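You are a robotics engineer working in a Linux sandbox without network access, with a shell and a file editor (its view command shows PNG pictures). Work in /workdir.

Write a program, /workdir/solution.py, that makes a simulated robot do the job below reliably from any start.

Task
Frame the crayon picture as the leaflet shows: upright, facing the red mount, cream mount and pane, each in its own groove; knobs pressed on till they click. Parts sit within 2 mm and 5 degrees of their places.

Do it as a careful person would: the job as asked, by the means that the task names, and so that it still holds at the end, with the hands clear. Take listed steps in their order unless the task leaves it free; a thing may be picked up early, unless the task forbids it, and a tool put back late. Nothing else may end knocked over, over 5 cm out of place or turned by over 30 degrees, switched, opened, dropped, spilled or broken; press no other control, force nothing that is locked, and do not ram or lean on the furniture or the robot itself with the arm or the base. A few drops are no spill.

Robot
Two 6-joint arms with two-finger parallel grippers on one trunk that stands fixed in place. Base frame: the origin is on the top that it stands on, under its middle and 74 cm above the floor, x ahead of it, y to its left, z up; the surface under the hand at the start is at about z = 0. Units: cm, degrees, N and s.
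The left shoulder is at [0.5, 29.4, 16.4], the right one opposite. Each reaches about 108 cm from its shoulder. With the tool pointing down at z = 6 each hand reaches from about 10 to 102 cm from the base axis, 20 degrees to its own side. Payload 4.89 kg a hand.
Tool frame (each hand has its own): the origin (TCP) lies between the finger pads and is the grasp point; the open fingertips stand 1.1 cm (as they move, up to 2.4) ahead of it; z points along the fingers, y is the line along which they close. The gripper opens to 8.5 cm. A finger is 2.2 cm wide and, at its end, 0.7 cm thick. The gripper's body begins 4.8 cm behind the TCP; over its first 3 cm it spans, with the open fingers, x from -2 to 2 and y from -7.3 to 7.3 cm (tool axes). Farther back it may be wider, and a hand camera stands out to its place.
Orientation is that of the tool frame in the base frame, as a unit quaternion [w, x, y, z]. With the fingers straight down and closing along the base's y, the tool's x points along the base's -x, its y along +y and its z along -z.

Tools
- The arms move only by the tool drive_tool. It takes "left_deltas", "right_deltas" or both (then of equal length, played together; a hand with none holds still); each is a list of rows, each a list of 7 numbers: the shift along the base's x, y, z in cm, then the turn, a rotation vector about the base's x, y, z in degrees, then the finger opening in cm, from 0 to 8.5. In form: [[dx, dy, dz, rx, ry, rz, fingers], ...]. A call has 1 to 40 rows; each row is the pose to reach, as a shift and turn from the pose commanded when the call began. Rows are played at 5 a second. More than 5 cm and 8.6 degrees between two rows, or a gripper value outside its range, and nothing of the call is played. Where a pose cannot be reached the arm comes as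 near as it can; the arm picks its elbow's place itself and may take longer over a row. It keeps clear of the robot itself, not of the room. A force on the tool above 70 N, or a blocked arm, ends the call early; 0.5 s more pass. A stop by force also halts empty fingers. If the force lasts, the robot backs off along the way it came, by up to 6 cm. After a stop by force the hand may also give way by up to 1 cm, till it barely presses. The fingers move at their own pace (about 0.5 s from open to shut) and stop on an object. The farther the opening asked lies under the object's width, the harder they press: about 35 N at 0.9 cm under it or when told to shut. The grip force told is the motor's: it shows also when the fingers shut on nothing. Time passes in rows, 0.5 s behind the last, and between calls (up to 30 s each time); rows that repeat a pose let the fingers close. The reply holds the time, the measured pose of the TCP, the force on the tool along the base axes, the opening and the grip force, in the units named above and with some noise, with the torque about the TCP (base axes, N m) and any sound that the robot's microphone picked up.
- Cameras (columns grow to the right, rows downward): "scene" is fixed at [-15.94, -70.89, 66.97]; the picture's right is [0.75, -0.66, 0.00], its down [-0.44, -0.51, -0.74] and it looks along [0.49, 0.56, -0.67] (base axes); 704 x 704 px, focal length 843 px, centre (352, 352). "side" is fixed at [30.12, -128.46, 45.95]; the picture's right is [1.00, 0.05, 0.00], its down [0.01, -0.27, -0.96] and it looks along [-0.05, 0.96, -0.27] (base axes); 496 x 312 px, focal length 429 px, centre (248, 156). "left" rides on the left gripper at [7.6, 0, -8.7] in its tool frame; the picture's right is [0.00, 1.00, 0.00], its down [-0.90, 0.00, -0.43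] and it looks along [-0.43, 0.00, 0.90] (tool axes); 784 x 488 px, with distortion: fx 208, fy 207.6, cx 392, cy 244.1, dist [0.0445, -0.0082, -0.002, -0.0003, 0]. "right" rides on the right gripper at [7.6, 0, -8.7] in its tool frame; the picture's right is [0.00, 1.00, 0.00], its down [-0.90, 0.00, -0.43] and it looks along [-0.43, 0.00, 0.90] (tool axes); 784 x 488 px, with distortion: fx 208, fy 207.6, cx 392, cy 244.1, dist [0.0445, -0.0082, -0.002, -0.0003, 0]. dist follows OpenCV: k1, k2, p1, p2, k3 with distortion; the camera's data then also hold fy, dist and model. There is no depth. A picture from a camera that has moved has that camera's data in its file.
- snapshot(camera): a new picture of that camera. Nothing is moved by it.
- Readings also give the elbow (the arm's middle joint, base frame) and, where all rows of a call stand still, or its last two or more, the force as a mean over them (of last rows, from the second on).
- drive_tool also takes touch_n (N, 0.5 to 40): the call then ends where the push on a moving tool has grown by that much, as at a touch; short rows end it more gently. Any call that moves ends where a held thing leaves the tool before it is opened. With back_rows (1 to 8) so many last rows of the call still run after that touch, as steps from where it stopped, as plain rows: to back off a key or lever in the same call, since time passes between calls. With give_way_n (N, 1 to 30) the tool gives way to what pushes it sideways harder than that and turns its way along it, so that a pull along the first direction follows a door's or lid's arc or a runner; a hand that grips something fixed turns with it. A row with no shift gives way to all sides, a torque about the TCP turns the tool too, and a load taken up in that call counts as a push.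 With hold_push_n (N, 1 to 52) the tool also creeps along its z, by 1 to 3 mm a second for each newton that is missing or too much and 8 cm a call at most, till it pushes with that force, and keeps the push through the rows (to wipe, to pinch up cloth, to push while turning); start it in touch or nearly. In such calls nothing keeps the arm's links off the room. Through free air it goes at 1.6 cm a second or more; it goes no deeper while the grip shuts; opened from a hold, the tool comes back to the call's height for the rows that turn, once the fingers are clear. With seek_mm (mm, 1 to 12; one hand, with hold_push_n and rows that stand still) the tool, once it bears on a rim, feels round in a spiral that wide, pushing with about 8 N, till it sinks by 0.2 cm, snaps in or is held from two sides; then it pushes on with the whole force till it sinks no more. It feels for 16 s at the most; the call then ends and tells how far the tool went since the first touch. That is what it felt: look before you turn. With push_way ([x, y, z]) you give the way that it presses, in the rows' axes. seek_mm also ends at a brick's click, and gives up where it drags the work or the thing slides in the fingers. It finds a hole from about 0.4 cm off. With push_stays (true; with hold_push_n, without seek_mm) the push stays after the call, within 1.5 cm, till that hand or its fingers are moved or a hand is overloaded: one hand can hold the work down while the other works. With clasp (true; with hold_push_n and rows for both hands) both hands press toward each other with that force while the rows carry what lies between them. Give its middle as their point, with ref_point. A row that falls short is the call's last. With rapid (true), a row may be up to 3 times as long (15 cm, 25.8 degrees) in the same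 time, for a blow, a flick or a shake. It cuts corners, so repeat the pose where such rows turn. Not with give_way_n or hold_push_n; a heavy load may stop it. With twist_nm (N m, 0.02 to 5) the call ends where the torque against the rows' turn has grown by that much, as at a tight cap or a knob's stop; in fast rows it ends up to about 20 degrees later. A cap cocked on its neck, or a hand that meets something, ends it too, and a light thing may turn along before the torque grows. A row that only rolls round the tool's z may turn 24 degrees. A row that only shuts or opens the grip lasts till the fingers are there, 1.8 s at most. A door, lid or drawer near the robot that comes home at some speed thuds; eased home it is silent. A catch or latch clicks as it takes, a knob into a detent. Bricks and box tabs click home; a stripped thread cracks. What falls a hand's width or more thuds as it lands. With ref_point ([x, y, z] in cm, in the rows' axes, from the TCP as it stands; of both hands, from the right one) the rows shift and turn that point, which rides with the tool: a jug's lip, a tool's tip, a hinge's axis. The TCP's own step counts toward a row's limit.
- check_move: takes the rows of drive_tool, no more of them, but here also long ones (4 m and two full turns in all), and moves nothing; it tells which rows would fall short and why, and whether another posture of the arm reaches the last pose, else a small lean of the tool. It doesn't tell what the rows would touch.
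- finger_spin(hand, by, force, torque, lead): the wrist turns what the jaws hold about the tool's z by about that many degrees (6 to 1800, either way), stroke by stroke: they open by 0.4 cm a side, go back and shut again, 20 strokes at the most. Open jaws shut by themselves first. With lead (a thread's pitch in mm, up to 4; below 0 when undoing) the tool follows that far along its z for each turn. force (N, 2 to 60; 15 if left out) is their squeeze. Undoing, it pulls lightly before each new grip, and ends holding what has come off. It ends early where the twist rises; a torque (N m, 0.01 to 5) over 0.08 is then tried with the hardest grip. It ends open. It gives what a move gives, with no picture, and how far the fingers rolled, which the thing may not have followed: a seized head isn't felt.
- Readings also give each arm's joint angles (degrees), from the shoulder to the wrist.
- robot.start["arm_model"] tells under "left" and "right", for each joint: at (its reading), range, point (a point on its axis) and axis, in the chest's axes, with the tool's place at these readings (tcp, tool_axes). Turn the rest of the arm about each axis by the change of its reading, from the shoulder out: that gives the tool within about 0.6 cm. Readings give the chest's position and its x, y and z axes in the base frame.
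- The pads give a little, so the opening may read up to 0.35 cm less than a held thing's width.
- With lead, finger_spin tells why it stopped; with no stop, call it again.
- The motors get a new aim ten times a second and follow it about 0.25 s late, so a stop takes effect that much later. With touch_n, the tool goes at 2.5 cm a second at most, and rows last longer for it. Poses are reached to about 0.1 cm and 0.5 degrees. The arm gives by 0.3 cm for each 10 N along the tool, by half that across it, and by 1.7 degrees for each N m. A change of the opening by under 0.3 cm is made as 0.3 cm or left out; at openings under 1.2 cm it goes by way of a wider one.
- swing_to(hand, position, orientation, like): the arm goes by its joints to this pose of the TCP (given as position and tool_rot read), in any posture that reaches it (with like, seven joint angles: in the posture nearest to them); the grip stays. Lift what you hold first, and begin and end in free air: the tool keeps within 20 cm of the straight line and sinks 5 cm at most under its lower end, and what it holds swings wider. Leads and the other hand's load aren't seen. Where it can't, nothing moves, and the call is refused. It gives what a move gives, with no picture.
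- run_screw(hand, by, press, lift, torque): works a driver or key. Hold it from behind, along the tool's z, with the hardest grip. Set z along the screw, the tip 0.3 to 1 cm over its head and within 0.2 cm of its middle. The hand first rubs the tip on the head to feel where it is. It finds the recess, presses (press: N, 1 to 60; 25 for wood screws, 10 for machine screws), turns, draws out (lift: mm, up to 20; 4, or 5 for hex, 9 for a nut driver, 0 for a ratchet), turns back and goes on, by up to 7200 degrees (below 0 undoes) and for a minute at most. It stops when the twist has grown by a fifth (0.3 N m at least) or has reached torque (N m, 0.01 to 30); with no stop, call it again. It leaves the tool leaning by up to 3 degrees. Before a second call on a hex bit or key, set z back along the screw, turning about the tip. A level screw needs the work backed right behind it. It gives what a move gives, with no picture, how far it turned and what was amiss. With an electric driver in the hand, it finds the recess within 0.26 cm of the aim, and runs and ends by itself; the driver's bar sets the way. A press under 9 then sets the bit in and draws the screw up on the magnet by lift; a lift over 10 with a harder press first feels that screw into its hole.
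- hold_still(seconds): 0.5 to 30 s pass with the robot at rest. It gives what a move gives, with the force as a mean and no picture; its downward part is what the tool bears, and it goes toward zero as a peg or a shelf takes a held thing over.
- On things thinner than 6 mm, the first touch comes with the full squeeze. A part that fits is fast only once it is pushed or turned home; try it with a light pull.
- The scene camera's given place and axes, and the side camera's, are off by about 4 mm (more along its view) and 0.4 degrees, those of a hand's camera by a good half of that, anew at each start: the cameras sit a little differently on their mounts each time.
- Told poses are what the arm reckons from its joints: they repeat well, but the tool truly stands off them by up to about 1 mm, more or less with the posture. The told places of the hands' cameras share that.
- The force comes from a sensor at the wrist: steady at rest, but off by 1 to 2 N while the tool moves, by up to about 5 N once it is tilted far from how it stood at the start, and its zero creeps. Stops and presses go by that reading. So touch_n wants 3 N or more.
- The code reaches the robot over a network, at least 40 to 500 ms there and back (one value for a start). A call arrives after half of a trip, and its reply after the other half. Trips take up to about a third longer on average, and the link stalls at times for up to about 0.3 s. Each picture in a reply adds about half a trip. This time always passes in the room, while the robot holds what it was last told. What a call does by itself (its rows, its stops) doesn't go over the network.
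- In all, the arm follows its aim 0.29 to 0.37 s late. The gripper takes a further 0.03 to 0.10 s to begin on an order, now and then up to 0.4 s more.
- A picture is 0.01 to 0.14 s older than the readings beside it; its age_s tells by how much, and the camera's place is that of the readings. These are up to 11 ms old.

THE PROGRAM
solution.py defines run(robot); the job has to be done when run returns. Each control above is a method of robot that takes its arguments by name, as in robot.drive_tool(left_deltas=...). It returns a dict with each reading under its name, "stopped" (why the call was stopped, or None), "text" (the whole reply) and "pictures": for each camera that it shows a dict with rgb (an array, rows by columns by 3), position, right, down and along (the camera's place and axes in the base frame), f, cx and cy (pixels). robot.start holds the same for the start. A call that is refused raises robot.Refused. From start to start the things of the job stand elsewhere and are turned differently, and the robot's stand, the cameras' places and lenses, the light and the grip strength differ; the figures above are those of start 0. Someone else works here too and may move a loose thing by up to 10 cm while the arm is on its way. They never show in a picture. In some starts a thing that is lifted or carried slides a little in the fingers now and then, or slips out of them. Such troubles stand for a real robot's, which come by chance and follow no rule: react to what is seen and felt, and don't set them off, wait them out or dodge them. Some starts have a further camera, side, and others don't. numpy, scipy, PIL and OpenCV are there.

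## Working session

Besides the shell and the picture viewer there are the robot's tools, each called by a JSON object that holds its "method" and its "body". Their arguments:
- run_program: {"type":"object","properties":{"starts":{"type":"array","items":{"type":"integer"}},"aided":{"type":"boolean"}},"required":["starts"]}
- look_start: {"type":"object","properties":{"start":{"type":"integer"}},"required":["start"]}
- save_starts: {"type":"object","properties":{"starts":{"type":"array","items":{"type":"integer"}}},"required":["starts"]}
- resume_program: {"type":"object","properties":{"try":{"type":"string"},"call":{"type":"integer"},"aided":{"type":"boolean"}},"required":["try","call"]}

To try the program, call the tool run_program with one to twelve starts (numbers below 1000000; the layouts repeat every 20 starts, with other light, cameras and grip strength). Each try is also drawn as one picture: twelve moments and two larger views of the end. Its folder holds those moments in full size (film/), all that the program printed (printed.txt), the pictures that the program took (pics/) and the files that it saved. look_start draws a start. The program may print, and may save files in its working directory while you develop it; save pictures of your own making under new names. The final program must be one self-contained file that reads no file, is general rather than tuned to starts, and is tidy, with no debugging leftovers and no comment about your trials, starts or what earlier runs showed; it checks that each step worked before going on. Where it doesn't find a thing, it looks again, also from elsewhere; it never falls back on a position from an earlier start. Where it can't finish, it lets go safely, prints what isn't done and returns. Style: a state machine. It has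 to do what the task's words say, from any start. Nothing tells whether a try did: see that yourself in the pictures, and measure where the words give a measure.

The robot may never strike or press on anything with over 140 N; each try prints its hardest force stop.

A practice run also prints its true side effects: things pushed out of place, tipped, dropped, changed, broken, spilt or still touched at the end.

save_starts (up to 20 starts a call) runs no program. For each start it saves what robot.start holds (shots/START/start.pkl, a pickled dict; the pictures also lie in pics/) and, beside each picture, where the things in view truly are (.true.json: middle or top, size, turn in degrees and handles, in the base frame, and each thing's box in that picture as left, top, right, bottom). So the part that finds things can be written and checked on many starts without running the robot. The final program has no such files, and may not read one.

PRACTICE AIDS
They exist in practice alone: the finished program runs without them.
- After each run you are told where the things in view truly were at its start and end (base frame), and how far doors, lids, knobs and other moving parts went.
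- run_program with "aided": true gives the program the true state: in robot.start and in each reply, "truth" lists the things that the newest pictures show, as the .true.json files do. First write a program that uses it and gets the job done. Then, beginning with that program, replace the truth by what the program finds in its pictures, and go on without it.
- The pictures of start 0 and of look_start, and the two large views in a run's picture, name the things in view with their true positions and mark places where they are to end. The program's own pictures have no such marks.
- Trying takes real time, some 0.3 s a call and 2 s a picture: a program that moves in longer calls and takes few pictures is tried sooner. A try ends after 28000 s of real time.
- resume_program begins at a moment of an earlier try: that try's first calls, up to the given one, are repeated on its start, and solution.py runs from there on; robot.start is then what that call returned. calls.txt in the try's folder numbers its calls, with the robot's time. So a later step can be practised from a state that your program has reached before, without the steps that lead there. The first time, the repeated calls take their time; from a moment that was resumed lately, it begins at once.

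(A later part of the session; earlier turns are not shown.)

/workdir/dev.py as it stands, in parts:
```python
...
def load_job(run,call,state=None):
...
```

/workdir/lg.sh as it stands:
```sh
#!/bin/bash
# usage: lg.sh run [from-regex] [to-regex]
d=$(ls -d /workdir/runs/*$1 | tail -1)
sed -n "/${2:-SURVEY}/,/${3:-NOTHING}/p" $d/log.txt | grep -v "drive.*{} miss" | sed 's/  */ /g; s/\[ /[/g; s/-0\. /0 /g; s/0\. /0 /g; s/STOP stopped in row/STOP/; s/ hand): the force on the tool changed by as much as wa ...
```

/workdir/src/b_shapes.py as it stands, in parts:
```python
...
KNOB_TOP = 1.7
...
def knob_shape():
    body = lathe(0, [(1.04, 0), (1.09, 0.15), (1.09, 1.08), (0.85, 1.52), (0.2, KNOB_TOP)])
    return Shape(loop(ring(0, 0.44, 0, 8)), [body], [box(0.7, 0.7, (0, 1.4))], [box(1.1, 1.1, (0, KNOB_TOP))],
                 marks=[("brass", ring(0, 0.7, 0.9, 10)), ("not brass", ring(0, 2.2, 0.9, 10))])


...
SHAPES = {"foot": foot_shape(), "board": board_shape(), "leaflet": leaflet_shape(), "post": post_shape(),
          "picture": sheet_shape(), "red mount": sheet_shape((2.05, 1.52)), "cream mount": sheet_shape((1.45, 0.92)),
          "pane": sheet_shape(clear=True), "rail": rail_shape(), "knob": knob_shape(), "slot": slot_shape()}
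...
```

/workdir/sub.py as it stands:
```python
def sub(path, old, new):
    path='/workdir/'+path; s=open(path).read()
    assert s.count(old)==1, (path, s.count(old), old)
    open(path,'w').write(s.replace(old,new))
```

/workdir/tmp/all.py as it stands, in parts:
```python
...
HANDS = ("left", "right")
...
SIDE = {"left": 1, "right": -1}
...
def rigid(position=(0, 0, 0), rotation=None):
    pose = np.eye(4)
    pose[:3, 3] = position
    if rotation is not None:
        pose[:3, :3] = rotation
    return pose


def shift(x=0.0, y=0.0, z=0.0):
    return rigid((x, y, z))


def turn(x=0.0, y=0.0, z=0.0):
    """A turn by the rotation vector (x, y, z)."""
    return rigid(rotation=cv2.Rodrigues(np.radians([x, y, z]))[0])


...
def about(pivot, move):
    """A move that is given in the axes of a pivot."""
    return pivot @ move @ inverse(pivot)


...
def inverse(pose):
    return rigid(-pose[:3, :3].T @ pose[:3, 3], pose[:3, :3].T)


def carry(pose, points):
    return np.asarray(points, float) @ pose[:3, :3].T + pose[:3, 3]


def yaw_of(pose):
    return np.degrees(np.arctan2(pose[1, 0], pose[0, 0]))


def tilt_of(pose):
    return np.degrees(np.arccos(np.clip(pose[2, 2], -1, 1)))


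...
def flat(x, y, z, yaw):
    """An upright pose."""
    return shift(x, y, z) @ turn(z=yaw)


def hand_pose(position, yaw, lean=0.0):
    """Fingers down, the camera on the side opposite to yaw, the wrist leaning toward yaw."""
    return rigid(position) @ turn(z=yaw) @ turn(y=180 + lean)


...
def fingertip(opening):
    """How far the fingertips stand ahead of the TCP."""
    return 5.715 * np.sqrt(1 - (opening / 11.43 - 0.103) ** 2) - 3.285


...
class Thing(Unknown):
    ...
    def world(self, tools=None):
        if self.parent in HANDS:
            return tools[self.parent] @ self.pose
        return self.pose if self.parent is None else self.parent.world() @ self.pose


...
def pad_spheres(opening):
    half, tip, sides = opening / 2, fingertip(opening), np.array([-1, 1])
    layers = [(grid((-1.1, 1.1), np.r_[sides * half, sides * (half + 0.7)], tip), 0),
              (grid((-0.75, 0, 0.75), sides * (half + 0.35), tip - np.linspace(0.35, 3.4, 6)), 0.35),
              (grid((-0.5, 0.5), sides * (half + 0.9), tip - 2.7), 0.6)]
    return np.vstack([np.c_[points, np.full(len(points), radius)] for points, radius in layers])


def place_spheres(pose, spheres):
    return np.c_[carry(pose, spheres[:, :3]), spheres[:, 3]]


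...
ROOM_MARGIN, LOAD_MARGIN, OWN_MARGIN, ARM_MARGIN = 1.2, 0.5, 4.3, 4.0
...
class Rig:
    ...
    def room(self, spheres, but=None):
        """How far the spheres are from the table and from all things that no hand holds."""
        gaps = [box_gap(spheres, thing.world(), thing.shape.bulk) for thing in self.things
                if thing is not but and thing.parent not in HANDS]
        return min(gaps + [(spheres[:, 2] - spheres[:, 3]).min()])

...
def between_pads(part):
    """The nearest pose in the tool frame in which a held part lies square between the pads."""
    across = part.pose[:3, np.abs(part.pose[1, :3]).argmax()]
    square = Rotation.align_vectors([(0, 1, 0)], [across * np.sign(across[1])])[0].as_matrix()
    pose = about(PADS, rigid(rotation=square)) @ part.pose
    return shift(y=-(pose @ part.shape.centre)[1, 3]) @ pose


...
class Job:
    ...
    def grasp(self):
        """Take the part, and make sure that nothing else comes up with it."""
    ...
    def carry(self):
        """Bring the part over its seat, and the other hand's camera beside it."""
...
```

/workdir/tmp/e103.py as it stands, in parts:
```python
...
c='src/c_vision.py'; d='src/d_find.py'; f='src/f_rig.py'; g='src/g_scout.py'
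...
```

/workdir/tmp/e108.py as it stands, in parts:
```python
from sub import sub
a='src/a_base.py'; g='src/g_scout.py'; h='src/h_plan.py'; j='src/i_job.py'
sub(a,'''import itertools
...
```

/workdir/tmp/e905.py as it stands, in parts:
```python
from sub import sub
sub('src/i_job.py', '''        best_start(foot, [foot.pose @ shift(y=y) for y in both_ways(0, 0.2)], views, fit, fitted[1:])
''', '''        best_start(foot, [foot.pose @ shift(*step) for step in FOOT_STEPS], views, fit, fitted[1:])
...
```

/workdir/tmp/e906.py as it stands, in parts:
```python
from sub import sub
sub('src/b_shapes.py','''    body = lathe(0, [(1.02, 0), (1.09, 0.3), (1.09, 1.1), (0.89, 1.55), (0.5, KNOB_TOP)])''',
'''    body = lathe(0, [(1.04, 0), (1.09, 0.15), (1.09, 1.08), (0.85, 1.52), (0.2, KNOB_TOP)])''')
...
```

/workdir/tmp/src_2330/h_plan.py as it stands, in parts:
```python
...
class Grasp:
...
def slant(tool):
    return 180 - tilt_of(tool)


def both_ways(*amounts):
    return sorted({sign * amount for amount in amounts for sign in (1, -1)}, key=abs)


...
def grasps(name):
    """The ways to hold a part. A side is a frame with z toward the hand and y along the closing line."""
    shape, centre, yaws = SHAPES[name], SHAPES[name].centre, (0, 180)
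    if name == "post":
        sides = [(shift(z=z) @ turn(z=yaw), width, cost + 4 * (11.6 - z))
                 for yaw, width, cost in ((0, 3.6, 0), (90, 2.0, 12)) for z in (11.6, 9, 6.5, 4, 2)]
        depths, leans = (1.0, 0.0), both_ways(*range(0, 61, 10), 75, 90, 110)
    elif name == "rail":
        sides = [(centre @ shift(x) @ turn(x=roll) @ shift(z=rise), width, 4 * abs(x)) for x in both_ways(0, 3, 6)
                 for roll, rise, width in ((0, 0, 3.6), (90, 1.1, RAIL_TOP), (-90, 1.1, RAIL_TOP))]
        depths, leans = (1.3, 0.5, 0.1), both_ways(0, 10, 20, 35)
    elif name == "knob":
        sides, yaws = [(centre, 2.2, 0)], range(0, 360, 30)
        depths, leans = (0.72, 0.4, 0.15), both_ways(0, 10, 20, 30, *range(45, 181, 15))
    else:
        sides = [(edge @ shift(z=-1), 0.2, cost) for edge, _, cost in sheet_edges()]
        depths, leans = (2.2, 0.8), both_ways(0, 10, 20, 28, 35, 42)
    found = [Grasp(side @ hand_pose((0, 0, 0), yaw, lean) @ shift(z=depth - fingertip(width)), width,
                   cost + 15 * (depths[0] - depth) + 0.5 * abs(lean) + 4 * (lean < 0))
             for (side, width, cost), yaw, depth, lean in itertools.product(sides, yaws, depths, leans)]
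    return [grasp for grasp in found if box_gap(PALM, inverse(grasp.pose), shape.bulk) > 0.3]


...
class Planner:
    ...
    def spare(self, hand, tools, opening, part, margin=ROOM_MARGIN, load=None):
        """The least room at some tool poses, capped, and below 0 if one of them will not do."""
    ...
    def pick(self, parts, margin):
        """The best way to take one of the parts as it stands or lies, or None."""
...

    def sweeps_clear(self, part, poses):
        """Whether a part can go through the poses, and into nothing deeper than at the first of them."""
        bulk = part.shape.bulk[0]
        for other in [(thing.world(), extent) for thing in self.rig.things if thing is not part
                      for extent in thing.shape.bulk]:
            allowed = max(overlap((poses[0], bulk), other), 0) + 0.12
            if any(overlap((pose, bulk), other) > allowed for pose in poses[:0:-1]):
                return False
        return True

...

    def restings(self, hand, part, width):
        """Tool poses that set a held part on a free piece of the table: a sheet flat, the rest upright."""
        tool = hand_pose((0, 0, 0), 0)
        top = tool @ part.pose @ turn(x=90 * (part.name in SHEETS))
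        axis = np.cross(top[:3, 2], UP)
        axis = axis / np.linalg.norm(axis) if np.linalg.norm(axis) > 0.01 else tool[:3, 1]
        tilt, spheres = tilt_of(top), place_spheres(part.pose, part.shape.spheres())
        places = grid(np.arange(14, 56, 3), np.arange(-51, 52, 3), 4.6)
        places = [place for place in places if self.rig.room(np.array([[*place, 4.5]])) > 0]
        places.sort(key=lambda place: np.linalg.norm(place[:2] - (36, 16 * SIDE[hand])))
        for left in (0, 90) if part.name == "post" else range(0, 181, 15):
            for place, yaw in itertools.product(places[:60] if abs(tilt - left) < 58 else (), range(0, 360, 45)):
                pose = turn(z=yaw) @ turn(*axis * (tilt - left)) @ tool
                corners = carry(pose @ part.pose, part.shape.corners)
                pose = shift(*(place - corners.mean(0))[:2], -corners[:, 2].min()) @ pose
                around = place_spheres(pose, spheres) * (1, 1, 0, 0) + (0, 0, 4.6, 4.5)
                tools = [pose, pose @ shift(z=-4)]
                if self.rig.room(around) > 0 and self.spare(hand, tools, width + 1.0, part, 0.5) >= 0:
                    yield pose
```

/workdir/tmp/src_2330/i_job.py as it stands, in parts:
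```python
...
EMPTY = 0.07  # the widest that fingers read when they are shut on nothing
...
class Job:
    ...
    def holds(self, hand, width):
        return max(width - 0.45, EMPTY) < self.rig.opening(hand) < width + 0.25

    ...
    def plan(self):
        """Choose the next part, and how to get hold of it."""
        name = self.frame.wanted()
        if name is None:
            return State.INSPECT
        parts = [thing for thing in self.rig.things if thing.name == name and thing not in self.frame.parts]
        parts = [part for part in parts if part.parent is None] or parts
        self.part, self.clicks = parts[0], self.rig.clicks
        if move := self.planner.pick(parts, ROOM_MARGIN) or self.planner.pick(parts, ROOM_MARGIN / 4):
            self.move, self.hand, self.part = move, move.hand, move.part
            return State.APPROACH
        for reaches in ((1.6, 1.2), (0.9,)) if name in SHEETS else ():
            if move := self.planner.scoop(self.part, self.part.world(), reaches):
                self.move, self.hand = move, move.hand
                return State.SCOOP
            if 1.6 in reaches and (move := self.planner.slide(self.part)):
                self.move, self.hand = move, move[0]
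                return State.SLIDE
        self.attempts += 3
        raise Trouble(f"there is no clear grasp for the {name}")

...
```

```bash
cd /workdir && cat > tmp/e907.py <<'EOF'
from sub import sub
sub('src/b_shapes.py','''[(1.04, 0), (1.09, 0.15), (1.09, 1.08), (0.85, 1.52), (0.2, KNOB_TOP)]''','''[(1.03, 0), (1.09, 0.2), (1.09, 1.1), (0.87, 1.55), (0.35, KNOB_TOP)]''')
sub('src/h_plan.py','''    shape, centre, yaws = SHAPES[name], SHAPES[name].centre, (0, 180)
''','''    shape, centre, yaws, asides = SHAPES[name], SHAPES[name].centre, (0, 180), (0,)
''')
sub('src/h_plan.py','''        sides, yaws = [(centre, 2.2, 0)], range(0, 360, 30)
        depths, leans = (0.72, 0.4, 0.15), both_ways(0, 10, 20, 30, *range(45, 181, 15))
''','''        sides, yaws, asides = [(centre, 2.2, 0)], range(0, 360, 30), both_ways(0, 0.3)
        depths, leans = (0.72, 0.45, 0.25), both_ways(*range(0, 181, 10))
''')
sub('src/h_plan.py','''    found = [Grasp(side @ hand_pose((0, 0, 0), yaw, lean) @ shift(z=depth - fingertip(width)), width,
                   cost + 15 * (depths[0] - depth) + 0.5 * abs(lean) + 4 * (lean < 0))
             for (side, width, cost), yaw, depth, lean in itertools.product(sides, yaws, depths, leans)]
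''','''    found = [Grasp(side @ hand_pose((0, 0, 0), yaw, lean) @ shift(x, 0, depth - fingertip(width)), width,
                   cost + 15 * (depths[0] - depth) + 10 * abs(x) + 0.5 * abs(lean) + 4 * (lean < 0))
             for (side, width, cost), yaw, x, depth, lean in itertools.product(sides, yaws, asides, depths, leans)]
''')
sub('src/h_plan.py','''        places.sort(key=lambda place: np.linalg.norm(place[:2] - (36, 16 * SIDE[hand])))
        for left in (0, 90) if part.name == "post" else range(0, 181, 15):
            for place, yaw in itertools.product(places[:60] if abs(tilt - left) < 58 else (), range(0, 360, 45)):
                pose = turn(z=yaw) @ turn(*axis * (tilt - left)) @ tool
                corners = carry(pose @ part.pose, part.shape.corners)
                pose = shift(*(place - corners.mean(0))[:2], -corners[:, 2].min()) @ pose
                around = place_spheres(pose, spheres) * (1, 1, 0, 0) + (0, 0, 4.6, 4.5)
                tools = [pose, pose @ shift(z=-4)]
                if self.rig.room(around) > 0 and self.spare(hand, tools, width + 1.0, part, 0.5) >= 0:
                    yield pose
''','''        places.sort(key=lambda place: np.linalg.norm(place[:2] - (36, 16 * SIDE[hand]))
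                    - 3 * self.rig.room(np.array([[*place[:2], 16, 0]])))
        for left in (0, 90) if part.name == "post" else range(0, 181, 10):
            tilted = turn(*axis * (tilt - left)) @ tool
            corners = carry(tilted @ part.pose, part.shape.corners)
            drop = max(corners[:, 2].min() - carry(tilted, pad_spheres(width)[:, :3])[:, 2].min() + 0.1, 0)
            tilted = shift(*-corners.mean(0)[:2], drop - corners[:, 2].min()) @ tilted
            feasible = abs(tilt - left) < 58 and drop < 0.45
            for place, yaw in itertools.product(places[:60] if feasible else (), range(0, 360, 45)):
                pose = flat(*place[:2], 0, yaw) @ tilted
                around = place_spheres(pose, spheres) * (1, 1, 0, 0) + (0, 0, 4.6, 4.5)
                tools = [pose, pose @ shift(z=-4)]
                if self.rig.room(around) > 0 and self.spare(hand, tools, width + 1.0, part, 0.5) >= 0:
                    yield pose
''')
EOF
./py tmp/e907.py && cat > tmp/kn6.py <<'EOF'
from dev import *
import sys,time
run,call=sys.argv[1],int(sys.argv[2])
job=load_job(run,call,'plan'); rig,P=job.rig,job.planner; P.tried=[]
kn=[t for t in rig.things if t.name=='knob' and t not in job.frame.parts]; kn=([t for t in kn if t.parent is None] or kn)[0]; kn.parent=None
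print([(t.name,t.pose[:2,3].round(0).tolist(),round(yaw_of(t.pose))) for t in rig.things[:4]])
H={0:0.85,90:1.09,120:1.07,170:0.88}
ch=np.random.default_rng(int(sys.argv[3]))
for n in range(int(sys.argv[4])):
    while True:
        xy=ch.uniform((18,-42),(50,5)); tilt=ch.choice([90,120,170,170]); yaw=ch.uniform(0,360)
        z=next((z for z in (0,1.8,2.6) if rig.room(np.array([[*xy,z+1.3,1.2]]),kn)>0),None)
        if z is not None and (z==0 or rig.room(np.array([[*xy,z-0.5,0]]),kn)<-0.4): break
    out=[]
    for step in range(5):
        kn.parent=None; kn.pose=flat(*xy,z+H[tilt],yaw)@turn(y=tilt)@inverse(kn.shape.centre)
        t0=time.time(); m=P.pick([kn],ROOM_MARGIN) or P.pick([kn],ROOM_MARGIN/4)
        if not m: out.append('%s z%.1f tilt %d: NO GRASP'%(xy.round(0),z,tilt)); break
        tool=kn.pose@m.grasp.pose; c=inverse(m.grasp.pose)@kn.shape.centre
        s='%s z%.1f tilt %d: %s slant %.0f lean %.0f x %.1f d %.2f'%(xy.round(0),z,tilt,m.hand,slant(tool),slant(m.grasp.pose),c[0,3],fingertip(2.2)-c[2,3])
        if m.direct: out.append(s+' DIRECT'); break
        kn.pose,kn.parent=inverse(m.grasp.pose),m.hand; kn.pose=between_pads(kn)
        r=next(P.restings(m.hand,kn,2.2),None)
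        if r is None: out.append(s+' NO REST'); break
        w=r@kn.pose; left=tilt_of(w); out.append(s+' -> slant %.0f left %.0f h %.2f (%.0fs)'%(slant(r),left,(w@kn.shape.centre)[2,3],time.time()-t0))
        xy=(w@kn.shape.centre)[:2,3]; z=0; yaw=np.degrees(np.arctan2(w[1,2],w[0,2])); tilt=0 if left<45 else 120 if left<130 else 170
    print('\n   '.join(out),flush=True)
EOF
(./py tmp/kn6.py 049_start500 316 0 6 > tmp/o1 2>&1 & ./py tmp/kn6.py 049_start500 316 1 6 > tmp/o2 2>&1; wait); cat tmp/o1 tmp/o2
```

```text
[('foot', [30.0, -5.0], 1), ('leaflet', [48.0, -6.0], 1), ('board', [29.0, -37.0], -84), ('board', [27.0, 19.0], -98)]
[ 38. -29.] z1.8 tilt 120: right slant 30 lean 90 x -0.3 d 0.72 -> slant 40 left 50 h 1.55 (12s)
   [ 35. -18.] z0.0 tilt 120: right slant 10 lean 110 x 0.0 d 0.72 -> slant 40 left 70 h 1.36 (11s)
   [ 35. -18.] z0.0 tilt 120: right slant 10 lean 110 x 0.0 d 0.72 -> slant 40 left 70 h 1.36 (11s)
   [ 35. -18.] z0.0 tilt 120: right slant 10 lean 110 x 0.0 d 0.72 -> slant 40 left 70 h 1.36 (11s)
   [ 35. -18.] z0.0 tilt 120: right slant 10 lean 110 x 0.0 d 0.72 -> slant 40 left 70 h 1.36 (11s)
[44.  1.] z0.0 tilt 90: NO GRASP
[ 41. -16.] z0.0 tilt 170: right slant 32 lean 140 x 0.3 d 0.25 -> slant 50 left 90 h 1.37 (17s)
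   [ 35. -18.] z0.0 tilt 120: right slant 10 lean 110 x 0.0 d 0.72 -> slant 40 left 70 h 1.36 (12s)
   [ 35. -18.] z0.0 tilt 120: right slant 10 lean 110 x 0.0 d 0.72 -> slant 40 left 70 h 1.36 (13s)
   [ 35. -18.] z0.0 tilt 120: right slant 10 lean 110 x 0.0 d 0.72 -> slant 40 left 70 h 1.36 (13s)
   [ 35. -18.] z0.0 tilt 120: right slant 10 lean 110 x 0.0 d 0.72 -> slant 40 left 70 h 1.36 (14s)
[18. -2.] z2.6 tilt 170: right slant 65 lean 110 x -0.3 d 0.45 -> slant 40 left 70 h 1.40 (27s)
   [ 35. -18.] z0.0 tilt 120: right slant 10 lean 110 x 0.0 d 0.72 -> slant 40 left 70 h 1.36 (17s)
   [ 35. -18.] z0.0 tilt 120: right slant 10 lean 110 x 0.0 d 0.72 -> slant 40 left 70 h 1.36 (17s)
   [ 35. -18.] z0.0 tilt 120: right slant 10 lean 110 x 0.0 d 0.72 -> slant 40 left 70 h 1.36 (15s)
   [ 35. -18.] z0.0 tilt 120: right slant 10 lean 110 x 0.0 d 0.72 -> slant 40 left 70 h 1.36 (14s)
[ 41. -34.] z1.8 tilt 90: right slant 20 lean 70 x 0.0 d 0.72 -> slant 50 left 20 h 1.41 (13s)
   [ 35. -18.] z0.0 tilt 0: right slant 0 lean 0 x 0.0 d 0.72 DIRECT
[ 28. -22.] z0.0 tilt 170: right slant 14 lean 170 x -0.0 d 0.25 -> slant 50 left 120 h 1.38 (10s)
   [ 35. -18.] z0.0 tilt 120: right slant 10 lean 110 x 0.0 d 0.72 -> slant 40 left 70 h 1.36 (16s)
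   [ 35. -18.] z0.0 tilt 120: right slant 10 lean 110 x 0.0 d 0.72 -> slant 40 left 70 h 1.36 (14s)
   [ 35. -18.] z0.0 tilt 120: right slant 10 lean 110 x 0.0 d 0.72 -> slant 40 left 70 h 1.36 (12s)
   [ 35. -18.] z0.0 tilt 120: right slant 10 lean 110 x 0.0 d 0.72 -> slant 40 left 70 h 1.36 (13s)
[('foot', [30.0, -5.0], 1), ('leaflet', [48.0, -6.0], 1), ('board', [29.0, -37.0], -84), ('board', [27.0, 19.0], -98)]
[34.  3.] z0.0 tilt 90: NO GRASP
[ 28. -22.] z0.0 tilt 90: right slant 10 lean 80 x 0.3 d 0.72 -> slant 50 left 30 h 1.64 (7s)
   [ 35. -18.] z0.0 tilt 0: right slant 0 lean 0 x 0.0 d 0.72 DIRECT
[ 31. -16.] z0.0 tilt 90: right slant 30 lean 60 x 0.3 d 0.72 -> slant 40 left 20 h 1.55 (8s)
   [ 35. -18.] z0.0 tilt 0: right slant 0 lean 0 x 0.0 d 0.72 DIRECT
[ 35. -27.] z1.8 tilt 90: right slant 60 lean 30 x -0.3 d 0.72 -> slant 20 left 10 h 1.26 (11s)
   [ 35. -18.] z0.0 tilt 0: right slant 0 lean 0 x 0.0 d 0.72 DIRECT
[ 28. -21.] z0.0 tilt 170: right slant 30 lean 140 x 0.0 d 0.25 -> slant 50 left 90 h 1.10 (19s)
   [ 35. -18.] z0.0 tilt 120: right slant 10 lean 110 x 0.0 d 0.72 -> slant 40 left 70 h 1.36 (12s)
   [ 35. -18.] z0.0 tilt 120: right slant 10 lean 110 x 0.0 d 0.72 -> slant 40 left 70 h 1.36 (11s)
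   [ 35. -18.] z0.0 tilt 120: right slant 10 lean 110 x 0.0 d 0.72 -> slant 40 left 70 h 1.36 (12s)
   [ 35. -18.] z0.0 tilt 120: right slant 10 lean 110 x 0.0 d 0.72 -> slant 40 left 70 h 1.36 (11s)
[ 25. -30.] z1.8 tilt 90: right slant 10 lean 100 x 0.0 d 0.72 -> slant 50 left 50 h 1.41 (11s)
   [ 35. -18.] z0.0 tilt 120: right slant 10 lean 110 x 0.0 d 0.72 -> slant 40 left 70 h 1.36 (15s)
   [ 35. -18.] z0.0 tilt 120: right slant 10 lean 110 x 0.0 d 0.72 -> slant 40 left 70 h 1.36 (15s)
   [ 35. -18.] z0.0 tilt 120: right slant 10 lean 110 x 0.0 d 0.72 -> slant 40 left 70 h 1.36 (21s)
   [ 35. -18.] z0.0 tilt 120: right slant 10 lean 110 x 0.0 d 0.72 -> slant 40 left 70 h 1.36 (20s)
```

```bash
cd /workdir && cat > tmp/e908.py <<'EOF'
from sub import sub
sub('src/h_plan.py','''        places.sort(key=lambda place: np.linalg.norm(place[:2] - (36, 16 * SIDE[hand]))
                    - 3 * self.rig.room(np.array([[*place[:2], 16, 0]])))
''','''        places.sort(key=lambda place: np.linalg.norm(place[:2] - (36, 16 * SIDE[hand])))
''')
sub('src/h_plan.py','''                tools = [pose, pose @ shift(z=-4)]
                if self.rig.room(around) > 0 and self.spare(hand, tools, width + 1.0, part, 0.5) >= 0:
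                    yield pose
''','''                if (self.rig.room(around) > 0 and (left < 45 or self.open_above(part, pose @ part.pose))
                        and self.spare(hand, [pose, pose @ shift(z=-4)], width + 1.0, part, 0.5) >= 0):
                    yield pose
''')
sub('src/h_plan.py','''    def restings(self, hand, part, width):
''','''    def open_above(self, part, pose):
        """Whether a hand could come at a part that lies at a pose well aslant from its top end, to right it."""
        top = carry(pose, (0, 0, part.shape.bulk[0][1, 2] - 0.8))
        tool = hand_pose((*top[:2], 1.5), np.degrees(np.arctan2(pose[1, 2], pose[0, 2])), 55)
        return any(self.spare(hand, [tool @ shift(z=-back) for back in (2, 8)], 4.6, part) >= 0 for hand in HANDS)

    def restings(self, hand, part, width):
''')
EOF
./py tmp/e908.py && cat > tmp/kn7.py <<'EOF'
from dev import *
import sys,time
job=load_job('049_start500',316,'plan'); rig,P=job.rig,job.planner; P.tried=[]
kn=[t for t in rig.things if t.name=='knob' and t.parent is None][0]
for xy in ((34,3),(44,1),(35,-18),(20,-18),(50,-36)):
    print(xy)
    for hand in HANDS:
        row=[]
        for b in range(0,360,30):
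            ok=[]
            for lean in range(0,70,10):
                t=hand_pose((*xy,1.5),b,lean); ts=[t@shift(z=-x) for x in (2,8)]
                ts2=[x@turn(z=180) for x in ts]
                if P.spare(hand,ts,3.3,kn,0.3)>=0 or P.spare(hand,ts2,3.3,kn,0.3)>=0: ok.append(lean//10)
            row.append(''.join(map(str,ok)).ljust(7))
        print('  ',hand[0],'|'.join(row))
EOF
./py tmp/kn7.py; (./py tmp/kn6.py 049_start500 316 0 6 > tmp/o1 2>&1 & ./py tmp/kn6.py 049_start500 316 1 6 > tmp/o2 2>&1; wait); cat tmp/o1 tmp/o2
```

```text
(34, 3)
   l        |13     |01234  |012345 |01234  |123    |       |       |0      |0      |0      |       
   r        |13     |0234   |012345 |01234  |123    |       |       |0      |0      |0      |       
(44, 1)
   l 01     |       |       |       |       |       |0      |       |       |       |       |       
   r 01     |       |       |       |       |       |0      |       |       |       |       |       
(35, -18)
   l 0123   |0123   |012    |012    |0      |012    |0123   |0123   |01234  |01234  |0123   |01234  
   r 0123   |0123   |012    |012    |012    |0123   |0123   |012    |012    |012345 |012345 |01234  
(20, -18)
   l 0123456|0123   |0      |2      |       |       |0      |0      |0      |       |45     |123456 
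   r 0123456|0123   |012    |012    |012    |0123   |0      |0      |0      |0      |01     |0123456
(50, -36)
   l        |       |       |1      |12     |123    |1234   |       |       |       |       |       
   r 012    |01     |01     |012    |012    |012345 |0123   |0123   |012345 |0123456|012345 |012    
[('foot', [30.0, -5.0], 1), ('leaflet', [48.0, -6.0], 1), ('board', [29.0, -37.0], -84), ('board', [27.0, 19.0], -98)]
[ 38. -29.] z1.8 tilt 120: right slant 30 lean 90 x -0.3 d 0.72 -> slant 40 left 50 h 1.55 (21s)
   [ 50. -48.] z0.0 tilt 120: right slant 60 lean 60 x -0.3 d 0.45 -> slant 40 left 20 h 1.34 (16s)
   [ 35. -18.] z0.0 tilt 0: right slant 0 lean 0 x 0.0 d 0.72 DIRECT
[44.  1.] z0.0 tilt 90: NO GRASP
[ 41. -16.] z0.0 tilt 170: right slant 32 lean 140 x 0.3 d 0.25 -> slant 40 left 100 h 1.23 (31s)
   [ 50. -51.] z0.0 tilt 120: right slant 60 lean 60 x -0.3 d 0.45 -> slant 40 left 20 h 1.34 (17s)
   [ 35. -18.] z0.0 tilt 0: right slant 0 lean 0 x 0.0 d 0.72 DIRECT
[18. -2.] z2.6 tilt 170: right slant 65 lean 110 x -0.3 d 0.45 -> slant 40 left 70 h 1.40 (24s)
   [ 50. -48.] z0.0 tilt 120: right slant 60 lean 60 x -0.3 d 0.45 -> slant 40 left 20 h 1.34 (12s)
   [ 35. -18.] z0.0 tilt 0: right slant 0 lean 0 x 0.0 d 0.72 DIRECT
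[ 41. -34.] z1.8 tilt 90: right slant 20 lean 70 x 0.0 d 0.72 -> slant 50 left 20 h 1.41 (9s)
   [ 35. -18.] z0.0 tilt 0: right slant 0 lean 0 x 0.0 d 0.72 DIRECT
[ 28. -22.] z0.0 tilt 170: right slant 14 lean 170 x -0.0 d 0.25 -> slant 40 left 130 h 1.39 (11s)
   [ 50. -48.] z0.0 tilt 170: right slant 60 lean 110 x -0.3 d 0.25 -> slant 40 left 70 h 1.32 (18s)
   [ 50. -48.] z0.0 tilt 120: right slant 60 lean 60 x -0.3 d 0.45 -> slant 40 left 20 h 1.34 (10s)
   [ 35. -18.] z0.0 tilt 0: right slant 0 lean 0 x 0.0 d 0.72 DIRECT
[('foot', [30.0, -5.0], 1), ('leaflet', [48.0, -6.0], 1), ('board', [29.0, -37.0], -84), ('board', [27.0, 19.0], -98)]
[34.  3.] z0.0 tilt 90: NO GRASP
[ 28. -22.] z0.0 tilt 90: right slant 10 lean 80 x 0.3 d 0.72 -> slant 50 left 30 h 1.64 (9s)
   [ 35. -18.] z0.0 tilt 0: right slant 0 lean 0 x 0.0 d 0.72 DIRECT
[ 31. -16.] z0.0 tilt 90: right slant 30 lean 60 x 0.3 d 0.72 -> slant 40 left 20 h 1.55 (11s)
   [ 35. -18.] z0.0 tilt 0: right slant 0 lean 0 x 0.0 d 0.72 DIRECT
[ 35. -27.] z1.8 tilt 90: right slant 60 lean 30 x -0.3 d 0.72 -> slant 20 left 10 h 1.26 (15s)
   [ 35. -18.] z0.0 tilt 0: right slant 0 lean 0 x 0.0 d 0.72 DIRECT
[ 28. -21.] z0.0 tilt 170: right slant 30 lean 140 x 0.0 d 0.25 -> slant 40 left 100 h 1.23 (33s)
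   [ 50. -48.] z0.0 tilt 120: right slant 60 lean 60 x -0.3 d 0.45 -> slant 40 left 20 h 1.34 (16s)
   [ 35. -18.] z0.0 tilt 0: right slant 0 lean 0 x 0.0 d 0.72 DIRECT
[ 25. -30.] z1.8 tilt 90: right slant 10 lean 100 x 0.0 d 0.72 -> slant 40 left 60 h 1.38 (17s)
   [ 50. -48.] z0.0 tilt 120: right slant 60 lean 60 x -0.3 d 0.45 -> slant 40 left 20 h 1.34 (13s)
   [ 35. -18.] z0.0 tilt 0: right slant 0 lean 0 x 0.0 d 0.72 DIRECT
```

```bash
cd /workdir && cat > tmp/e909.py <<'EOF'
from sub import sub
sub('src/h_plan.py','''itertools.product(places[:60] if feasible else (), range(0, 360, 45))''','''itertools.product(places if feasible else (), range(0, 360, 45))''')
sub('src/h_plan.py','''    def sweeps_clear(self, part, poses):''','''    def pick_anyhow(self, knob):
        """A way to take a lying knob out of a tight place, though not square across it, or None."""
        pose = knob.world()
        for yaw in both_ways(25, 50, 75) if tilt_of(pose) > 60 else ():
            knob.pose = about(rigid((pose @ knob.shape.centre)[:3, 3]), turn(z=yaw)) @ pose
            if pick := self.pick([knob], ROOM_MARGIN / 4):
                return pick
        return None

    def sweeps_clear(self, part, poses):''')
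sub('src/i_job.py','''        if move := self.planner.pick(parts, ROOM_MARGIN) or self.planner.pick(parts, ROOM_MARGIN / 4):
''','''        move = self.planner.pick(parts, ROOM_MARGIN) or self.planner.pick(parts, ROOM_MARGIN / 4)
        if move := move or name == "knob" and self.planner.pick_anyhow(self.part):
''')
sub('src/i_job.py','''max(width - 0.45, EMPTY)''','''max(width - 0.6, EMPTY)''')
EOF
./py tmp/e909.py && python3 build.py log @049_start500:290:search
```

```text
resume 290 search
2702 lines
```

{"method": "resume_program", "body": {"try": "049_start500", "call": 290}}

```text
start 500: the program ran to its end; ended at 1475 s after 250 calls; force stops 0; side effects: none; picture: runs/050_start500/film.png
truly, at the start (base frame, cm): slate frame foot middle [29.9, -5.3, 1.3], turned -180.0 degrees; grooved frame post middle [35.1, -35.0, 8.8], turned -84.0 degrees; grooved frame post middle [35.9, -42.5, 8.8], turned -84.0 degrees; frame top rail middle [28.3, -28.7, 3.3], turned 6.0 degrees; mounted crayon picture middle [23.2, 19.8, 6.7], turned -98.0 degrees; red window mount middle [35.6, 18.1, 6.6], turned -98.0 degrees; cream window mount middle [17.1, 20.6, 6.6], turned -98.0 degrees; acrylic pane middle [29.4, 19.0, 6.6], turned -98.0 degrees; brass frame knob middle [23.1, -36.3, 2.7], turned -84.0 degrees; brass frame knob middle [23.9, -43.8, 2.7], turned -84.0 degrees; picture frame leaflet middle [57.1, -6.3, 13.3], turned -89.0 degrees
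truly, at the end (base frame, cm): slate frame foot middle [29.9, -5.3, 1.3], turned -180.0 degrees; grooved frame post middle [39.0, -5.3, 9.4], turned -180.0 degrees; grooved frame post middle [20.9, -5.3, 9.4], turned 0.0 degrees; frame top rail middle [29.9, -5.3, 15.7], turned 0.0 degrees; mounted crayon picture middle [29.9, -6.4, 8.7], turned -180.0 degrees; red window mount middle [29.9, -5.7, 8.7], turned -180.0 degrees; cream window mount middle [29.9, -5.0, 8.7], turned -180.0 degrees; acrylic pane middle [29.9, -4.3, 8.7], turned -180.0 degrees; brass frame knob middle [20.6, -5.3, 17.3], turned -90.0 degrees; brass frame knob middle [39.3, -5.3, 17.3], turned 29.0 degrees; frame parts board middle [29.2, -36.7, 1.6], turned -84.0 degrees; picture frame leaflet middle [57.1, -6.3, 13.3], turned -89.0 degrees
approach: the knob is not where it was
The picture is framed.
mounted 9 clicks 2
```

```bash
cd /workdir && W=170 ./lg.sh 050_start500 "SEARCH" | grep -v "fit#\|rest\|joint" | head -90
```

```text
 647.7 == SEARCH knob right call 290 cpu 1
 730.2 FOUND knob [28.57 -25.17 2.63] z axis [0.04 0.08 -1. ] y axis [-0.87 0.5 0 ] []
 730.2 == PLAN knob right call 319 cpu 51
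 730.2 plan right knob grasp [-1.16 0 -1. 0 -140 0 ] open 4.6 direct False
 730.2 == APPROACH knob right call 319 cpu 82
 766.4 !! TROUBLE the knob is not where it was
 766.4 == RECOVER knob right call 322 cpu 83
 769.6 drive right {'touch_n': 15} miss [-0.01 -0.03 0.07 0 0 0 ] F [0 0 -1.4] open 4.60 
 773.4 drive right {'touch_n': 15} miss [0.06 0.04 0 -0.09 -0.06 -0.03] F [0.1 -0.1 -1.4] open 4.60 
 773.4 == SEARCH knob right call 324 cpu 83
 871.6 FOUND knob [28.59 -25.18 2.59] z axis [0.01 0 -1. ] y axis [-0.21 0.98 0 ] []
 871.6 == PLAN knob right call 354 cpu 140
 871.6 plan right knob grasp [-0.58 -1. -1. 121.24 -70 -120 ] open 4.6 direct False
 871.6 == APPROACH knob right call 354 cpu 196
 915.6 drive right {'touch_n': 5} miss [-0.07 0.02 -0.07 -0.36 -0.03 -0.04] F [1.7 0.4 -0.8] open 4.60 
 917.4 == GRASP knob right call 362 cpu 197
 924.9 drive right {'touch_n': 15} rel [11.67 -19.4 -10.85 -139.17 113.36 0.14] F [2. 1.3 -1.6] open 2.20 
 928.1 drive right {'touch_n': 15} rel [11.68 -19.43 -9.8 -139.36 113.28 0.24] F [1.5 1.8 -1.5] open 2.20 
 928.1 == EXAMINE knob right call 368 cpu 197
 955.8 == CARRY knob right call 376 cpu 204
 955.8 == SET_DOWN knob right call 376 cpu 204
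 983.5 drive right {'touch_n': 4} rel [-42.06 19.84 -15. -81.01 -46.22 46.42] F [2. 0.7 0.8] open 2.16 STOP 30 (right) touch
 987.9 == SEARCH knob right call 381 cpu 212
1084.4 FOUND knob [34.83 41.91 1.12] z axis [0 1. -0.03] y axis [-1. 0 0.] []
1084.4 == PLAN knob right call 411 cpu 261
1084.4 plan left knob grasp [-1.1 0 2.16 0 -30 0 ] open 4.6 direct False
1084.4 == APPROACH knob left call 411 cpu 271
1122.6 drive left {'touch_n': 5} miss [-0.04 0.01 -0.08 0.1 0.32 -0.04] F [0.1 -0.2 1. ] open 4.60 
1129.0 == GRASP knob left call 422 cpu 272
1136.2 drive left {'touch_n': 15} rel [-42.17 19.66 -13.25 -112.25 30.28 108.62] F [0 -0.1 -0.6] open 2.16 
1139.6 drive left {'touch_n': 15} rel [-42.16 19.61 -11.74 -112.25 30.28 108.62] F [0 -0.3 -0.7] open 2.16 
1139.6 == EXAMINE knob left call 428 cpu 272
1163.9 == CARRY knob left call 436 cpu 278
1163.9 == SET_DOWN knob left call 436 cpu 278
1185.0 drive left {'touch_n': 4} rel [-18.59 19.89 -16.07 0.16 0.12 59.55] F [-0.2 0.5 0.6] open 2.16 STOP 31 (left) touch
1189.3 == SEARCH knob left call 441 cpu 279
1278.0 FOUND knob [47.15 20.97 0.86] z axis [0 0 1.] y axis [-0.71 -0.7 0 ] []
1278.0 == PLAN knob left call 470 cpu 335
1278.0 plan left knob grasp [0 0 2.54 0 0 180 ] open 4.6 direct True
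1278.0 == APPROACH knob left call 470 cpu 341
1317.0 drive left {'touch_n': 5} miss [0.04 0.03 0 -0.04 -0.11 -0.14] F [-0.4 0.2 0.5] open 4.56 
1317.0 == GRASP knob left call 476 cpu 342
1324.9 drive left {'touch_n': 15} rel [-18.55 20.05 -14.3 0.03 0.05 -165.74] F [-0.1 0 -0.9] open 2.16 
1328.1 drive left {'touch_n': 15} rel [-18.53 20.06 -13.35 0.03 0.05 -165.74] F [-0.2 0 -0.5] open 2.16 
1328.1 == CARRY knob left call 482 cpu 342
1338.5 == ALIGN knob left call 485 cpu 343
1348.1 drive left {'touch_n': 3} rel [-0.01 0.02 1.59 0.24 -0.04 0.02] F [0.1 0.3 0.6] open 2.16 
1348.1 == INSERT knob left call 490 cpu 347
1352.1 drive left {'touch_n': 10} rel [-0.01 0.04 0.37 0.24 -0.04 0.02] F [-0.2 -0.1 -0.3] open 2.16 
1354.7 drive left {'touch_n': 10} rel [-0.08 0.03 0.28 0.24 -0.04 0.02] F [-0.1 0.2 1.7] open 2.16 STOP 9 (left) touch
1354.7 == RELEASE knob left call 492 cpu 347
1358.8 == PRESS knob left call 494 cpu 347
1364.2 drive left {'touch_n': 5} miss [-0.01 0 -0.9 -0.08 0.14 0 ] F [0.2 0.6 1.2] open 0.00 STOP 16 (left) touch
1366.7 drive left {'hold_push_n': 32, 'push_way': [0, 0, -1]} miss [-0.12 -0.01 0.12 -0.01 -0.47 0 ] F [-0.5 2.8 31.6] open 0.00 ['heard: snap']
1369.3 == VERIFY knob left call 498 cpu 347
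1369.3 == PLAN left call 498 cpu 347
1369.3 plan right knob grasp [-0.58 0.33 2.69 -10 -17.32 150 ] open 4.6 direct True
1369.3 == APPROACH knob right call 498 cpu 351
1389.5 drive right {'touch_n': 5} miss [0.08 0.03 0.01 0.42 0.06 -0.22] F [1. 0.5 0 ] open 4.64 
1391.2 == GRASP knob right call 506 cpu 352
1398.5 drive right {'touch_n': 15} rel [2.23 -30.88 -12.65 0.28 -0.28 -113.86] F [1.2 0.2 -0.9] open 2.16 
1401.7 drive right {'touch_n': 15} rel [2.19 -30.88 -11.63 0.28 -0.28 -113.86] F [0.9 0.1 -1. ] open 2.16 
1401.7 == CARRY knob right call 512 cpu 352
1411.4 == ALIGN knob right call 515 cpu 354
1420.6 drive right {'touch_n': 3} rel [-0.02 -0.02 1.64 -0.05 0.29 -0.07] F [0.6 0 -1. ] open 2.16 
1420.6 == INSERT knob right call 521 cpu 356
1424.8 drive right {'touch_n': 10} rel [0.03 -0.02 0.41 -0.05 0.29 -0.07] F [0.8 0.2 -0.2] open 2.16 
1427.6 drive right {'touch_n': 10} rel [-0.03 0.04 0.19 0.1 0.33 -0.04] F [0.3 -0.2 1.2] open 2.16 STOP 10 (right) touch
1427.6 == RELEASE knob right call 523 cpu 356
1431.6 == PRESS knob right call 525 cpu 356
1437.6 drive right {'touch_n': 5} miss [-0.1 0.01 -0.97 0 0 0 ] F [1.7 0.4 1. ] open 0.00 STOP 17 (right) touch
1440.0 drive right {'hold_push_n': 32, 'push_way': [0, 0, -1]} miss [-0.08 -0.04 0.15 0.23 -0.4 0 ] F [-0.1 -1.7 30.6] open 0.00 ['heard: snap']
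1442.7 == VERIFY knob right call 529 cpu 356
1442.7 == PLAN right call 529 cpu 356
1442.7 == INSPECT right call 529 cpu 356
1466.7 misfit post [-0.04 0.08 -0.01 0.24 -0.02 0.11]
1466.7 misfit post [-0.07 0.04 0 -0.06 -0.1 0.08]
1466.7 misfit picture [0 0 0.01 -0.12 -0.03 0.37]
1466.7 misfit red mount [-0.02 0 -0.01 0.05 -0.1 -0.18]
1466.7 misfit cream mount [-0.04 -0.05 0 0.02 -0.03 -0.28]
1466.7 misfit pane [-0.03 -0.03 0.01 0.11 -0.01 0.36]
1466.7 misfit rail [0 -0.05 -0.07 0.22 -0.21 -0.1 ]
1466.7 misfit knob [-0.02 -0.01 0.04 0 0 0 ]
1466.7 misfit knob [0.01 0.04 0.07 0 0 0 ]
1466.7 == RETIRE right call 538 cpu 359
```

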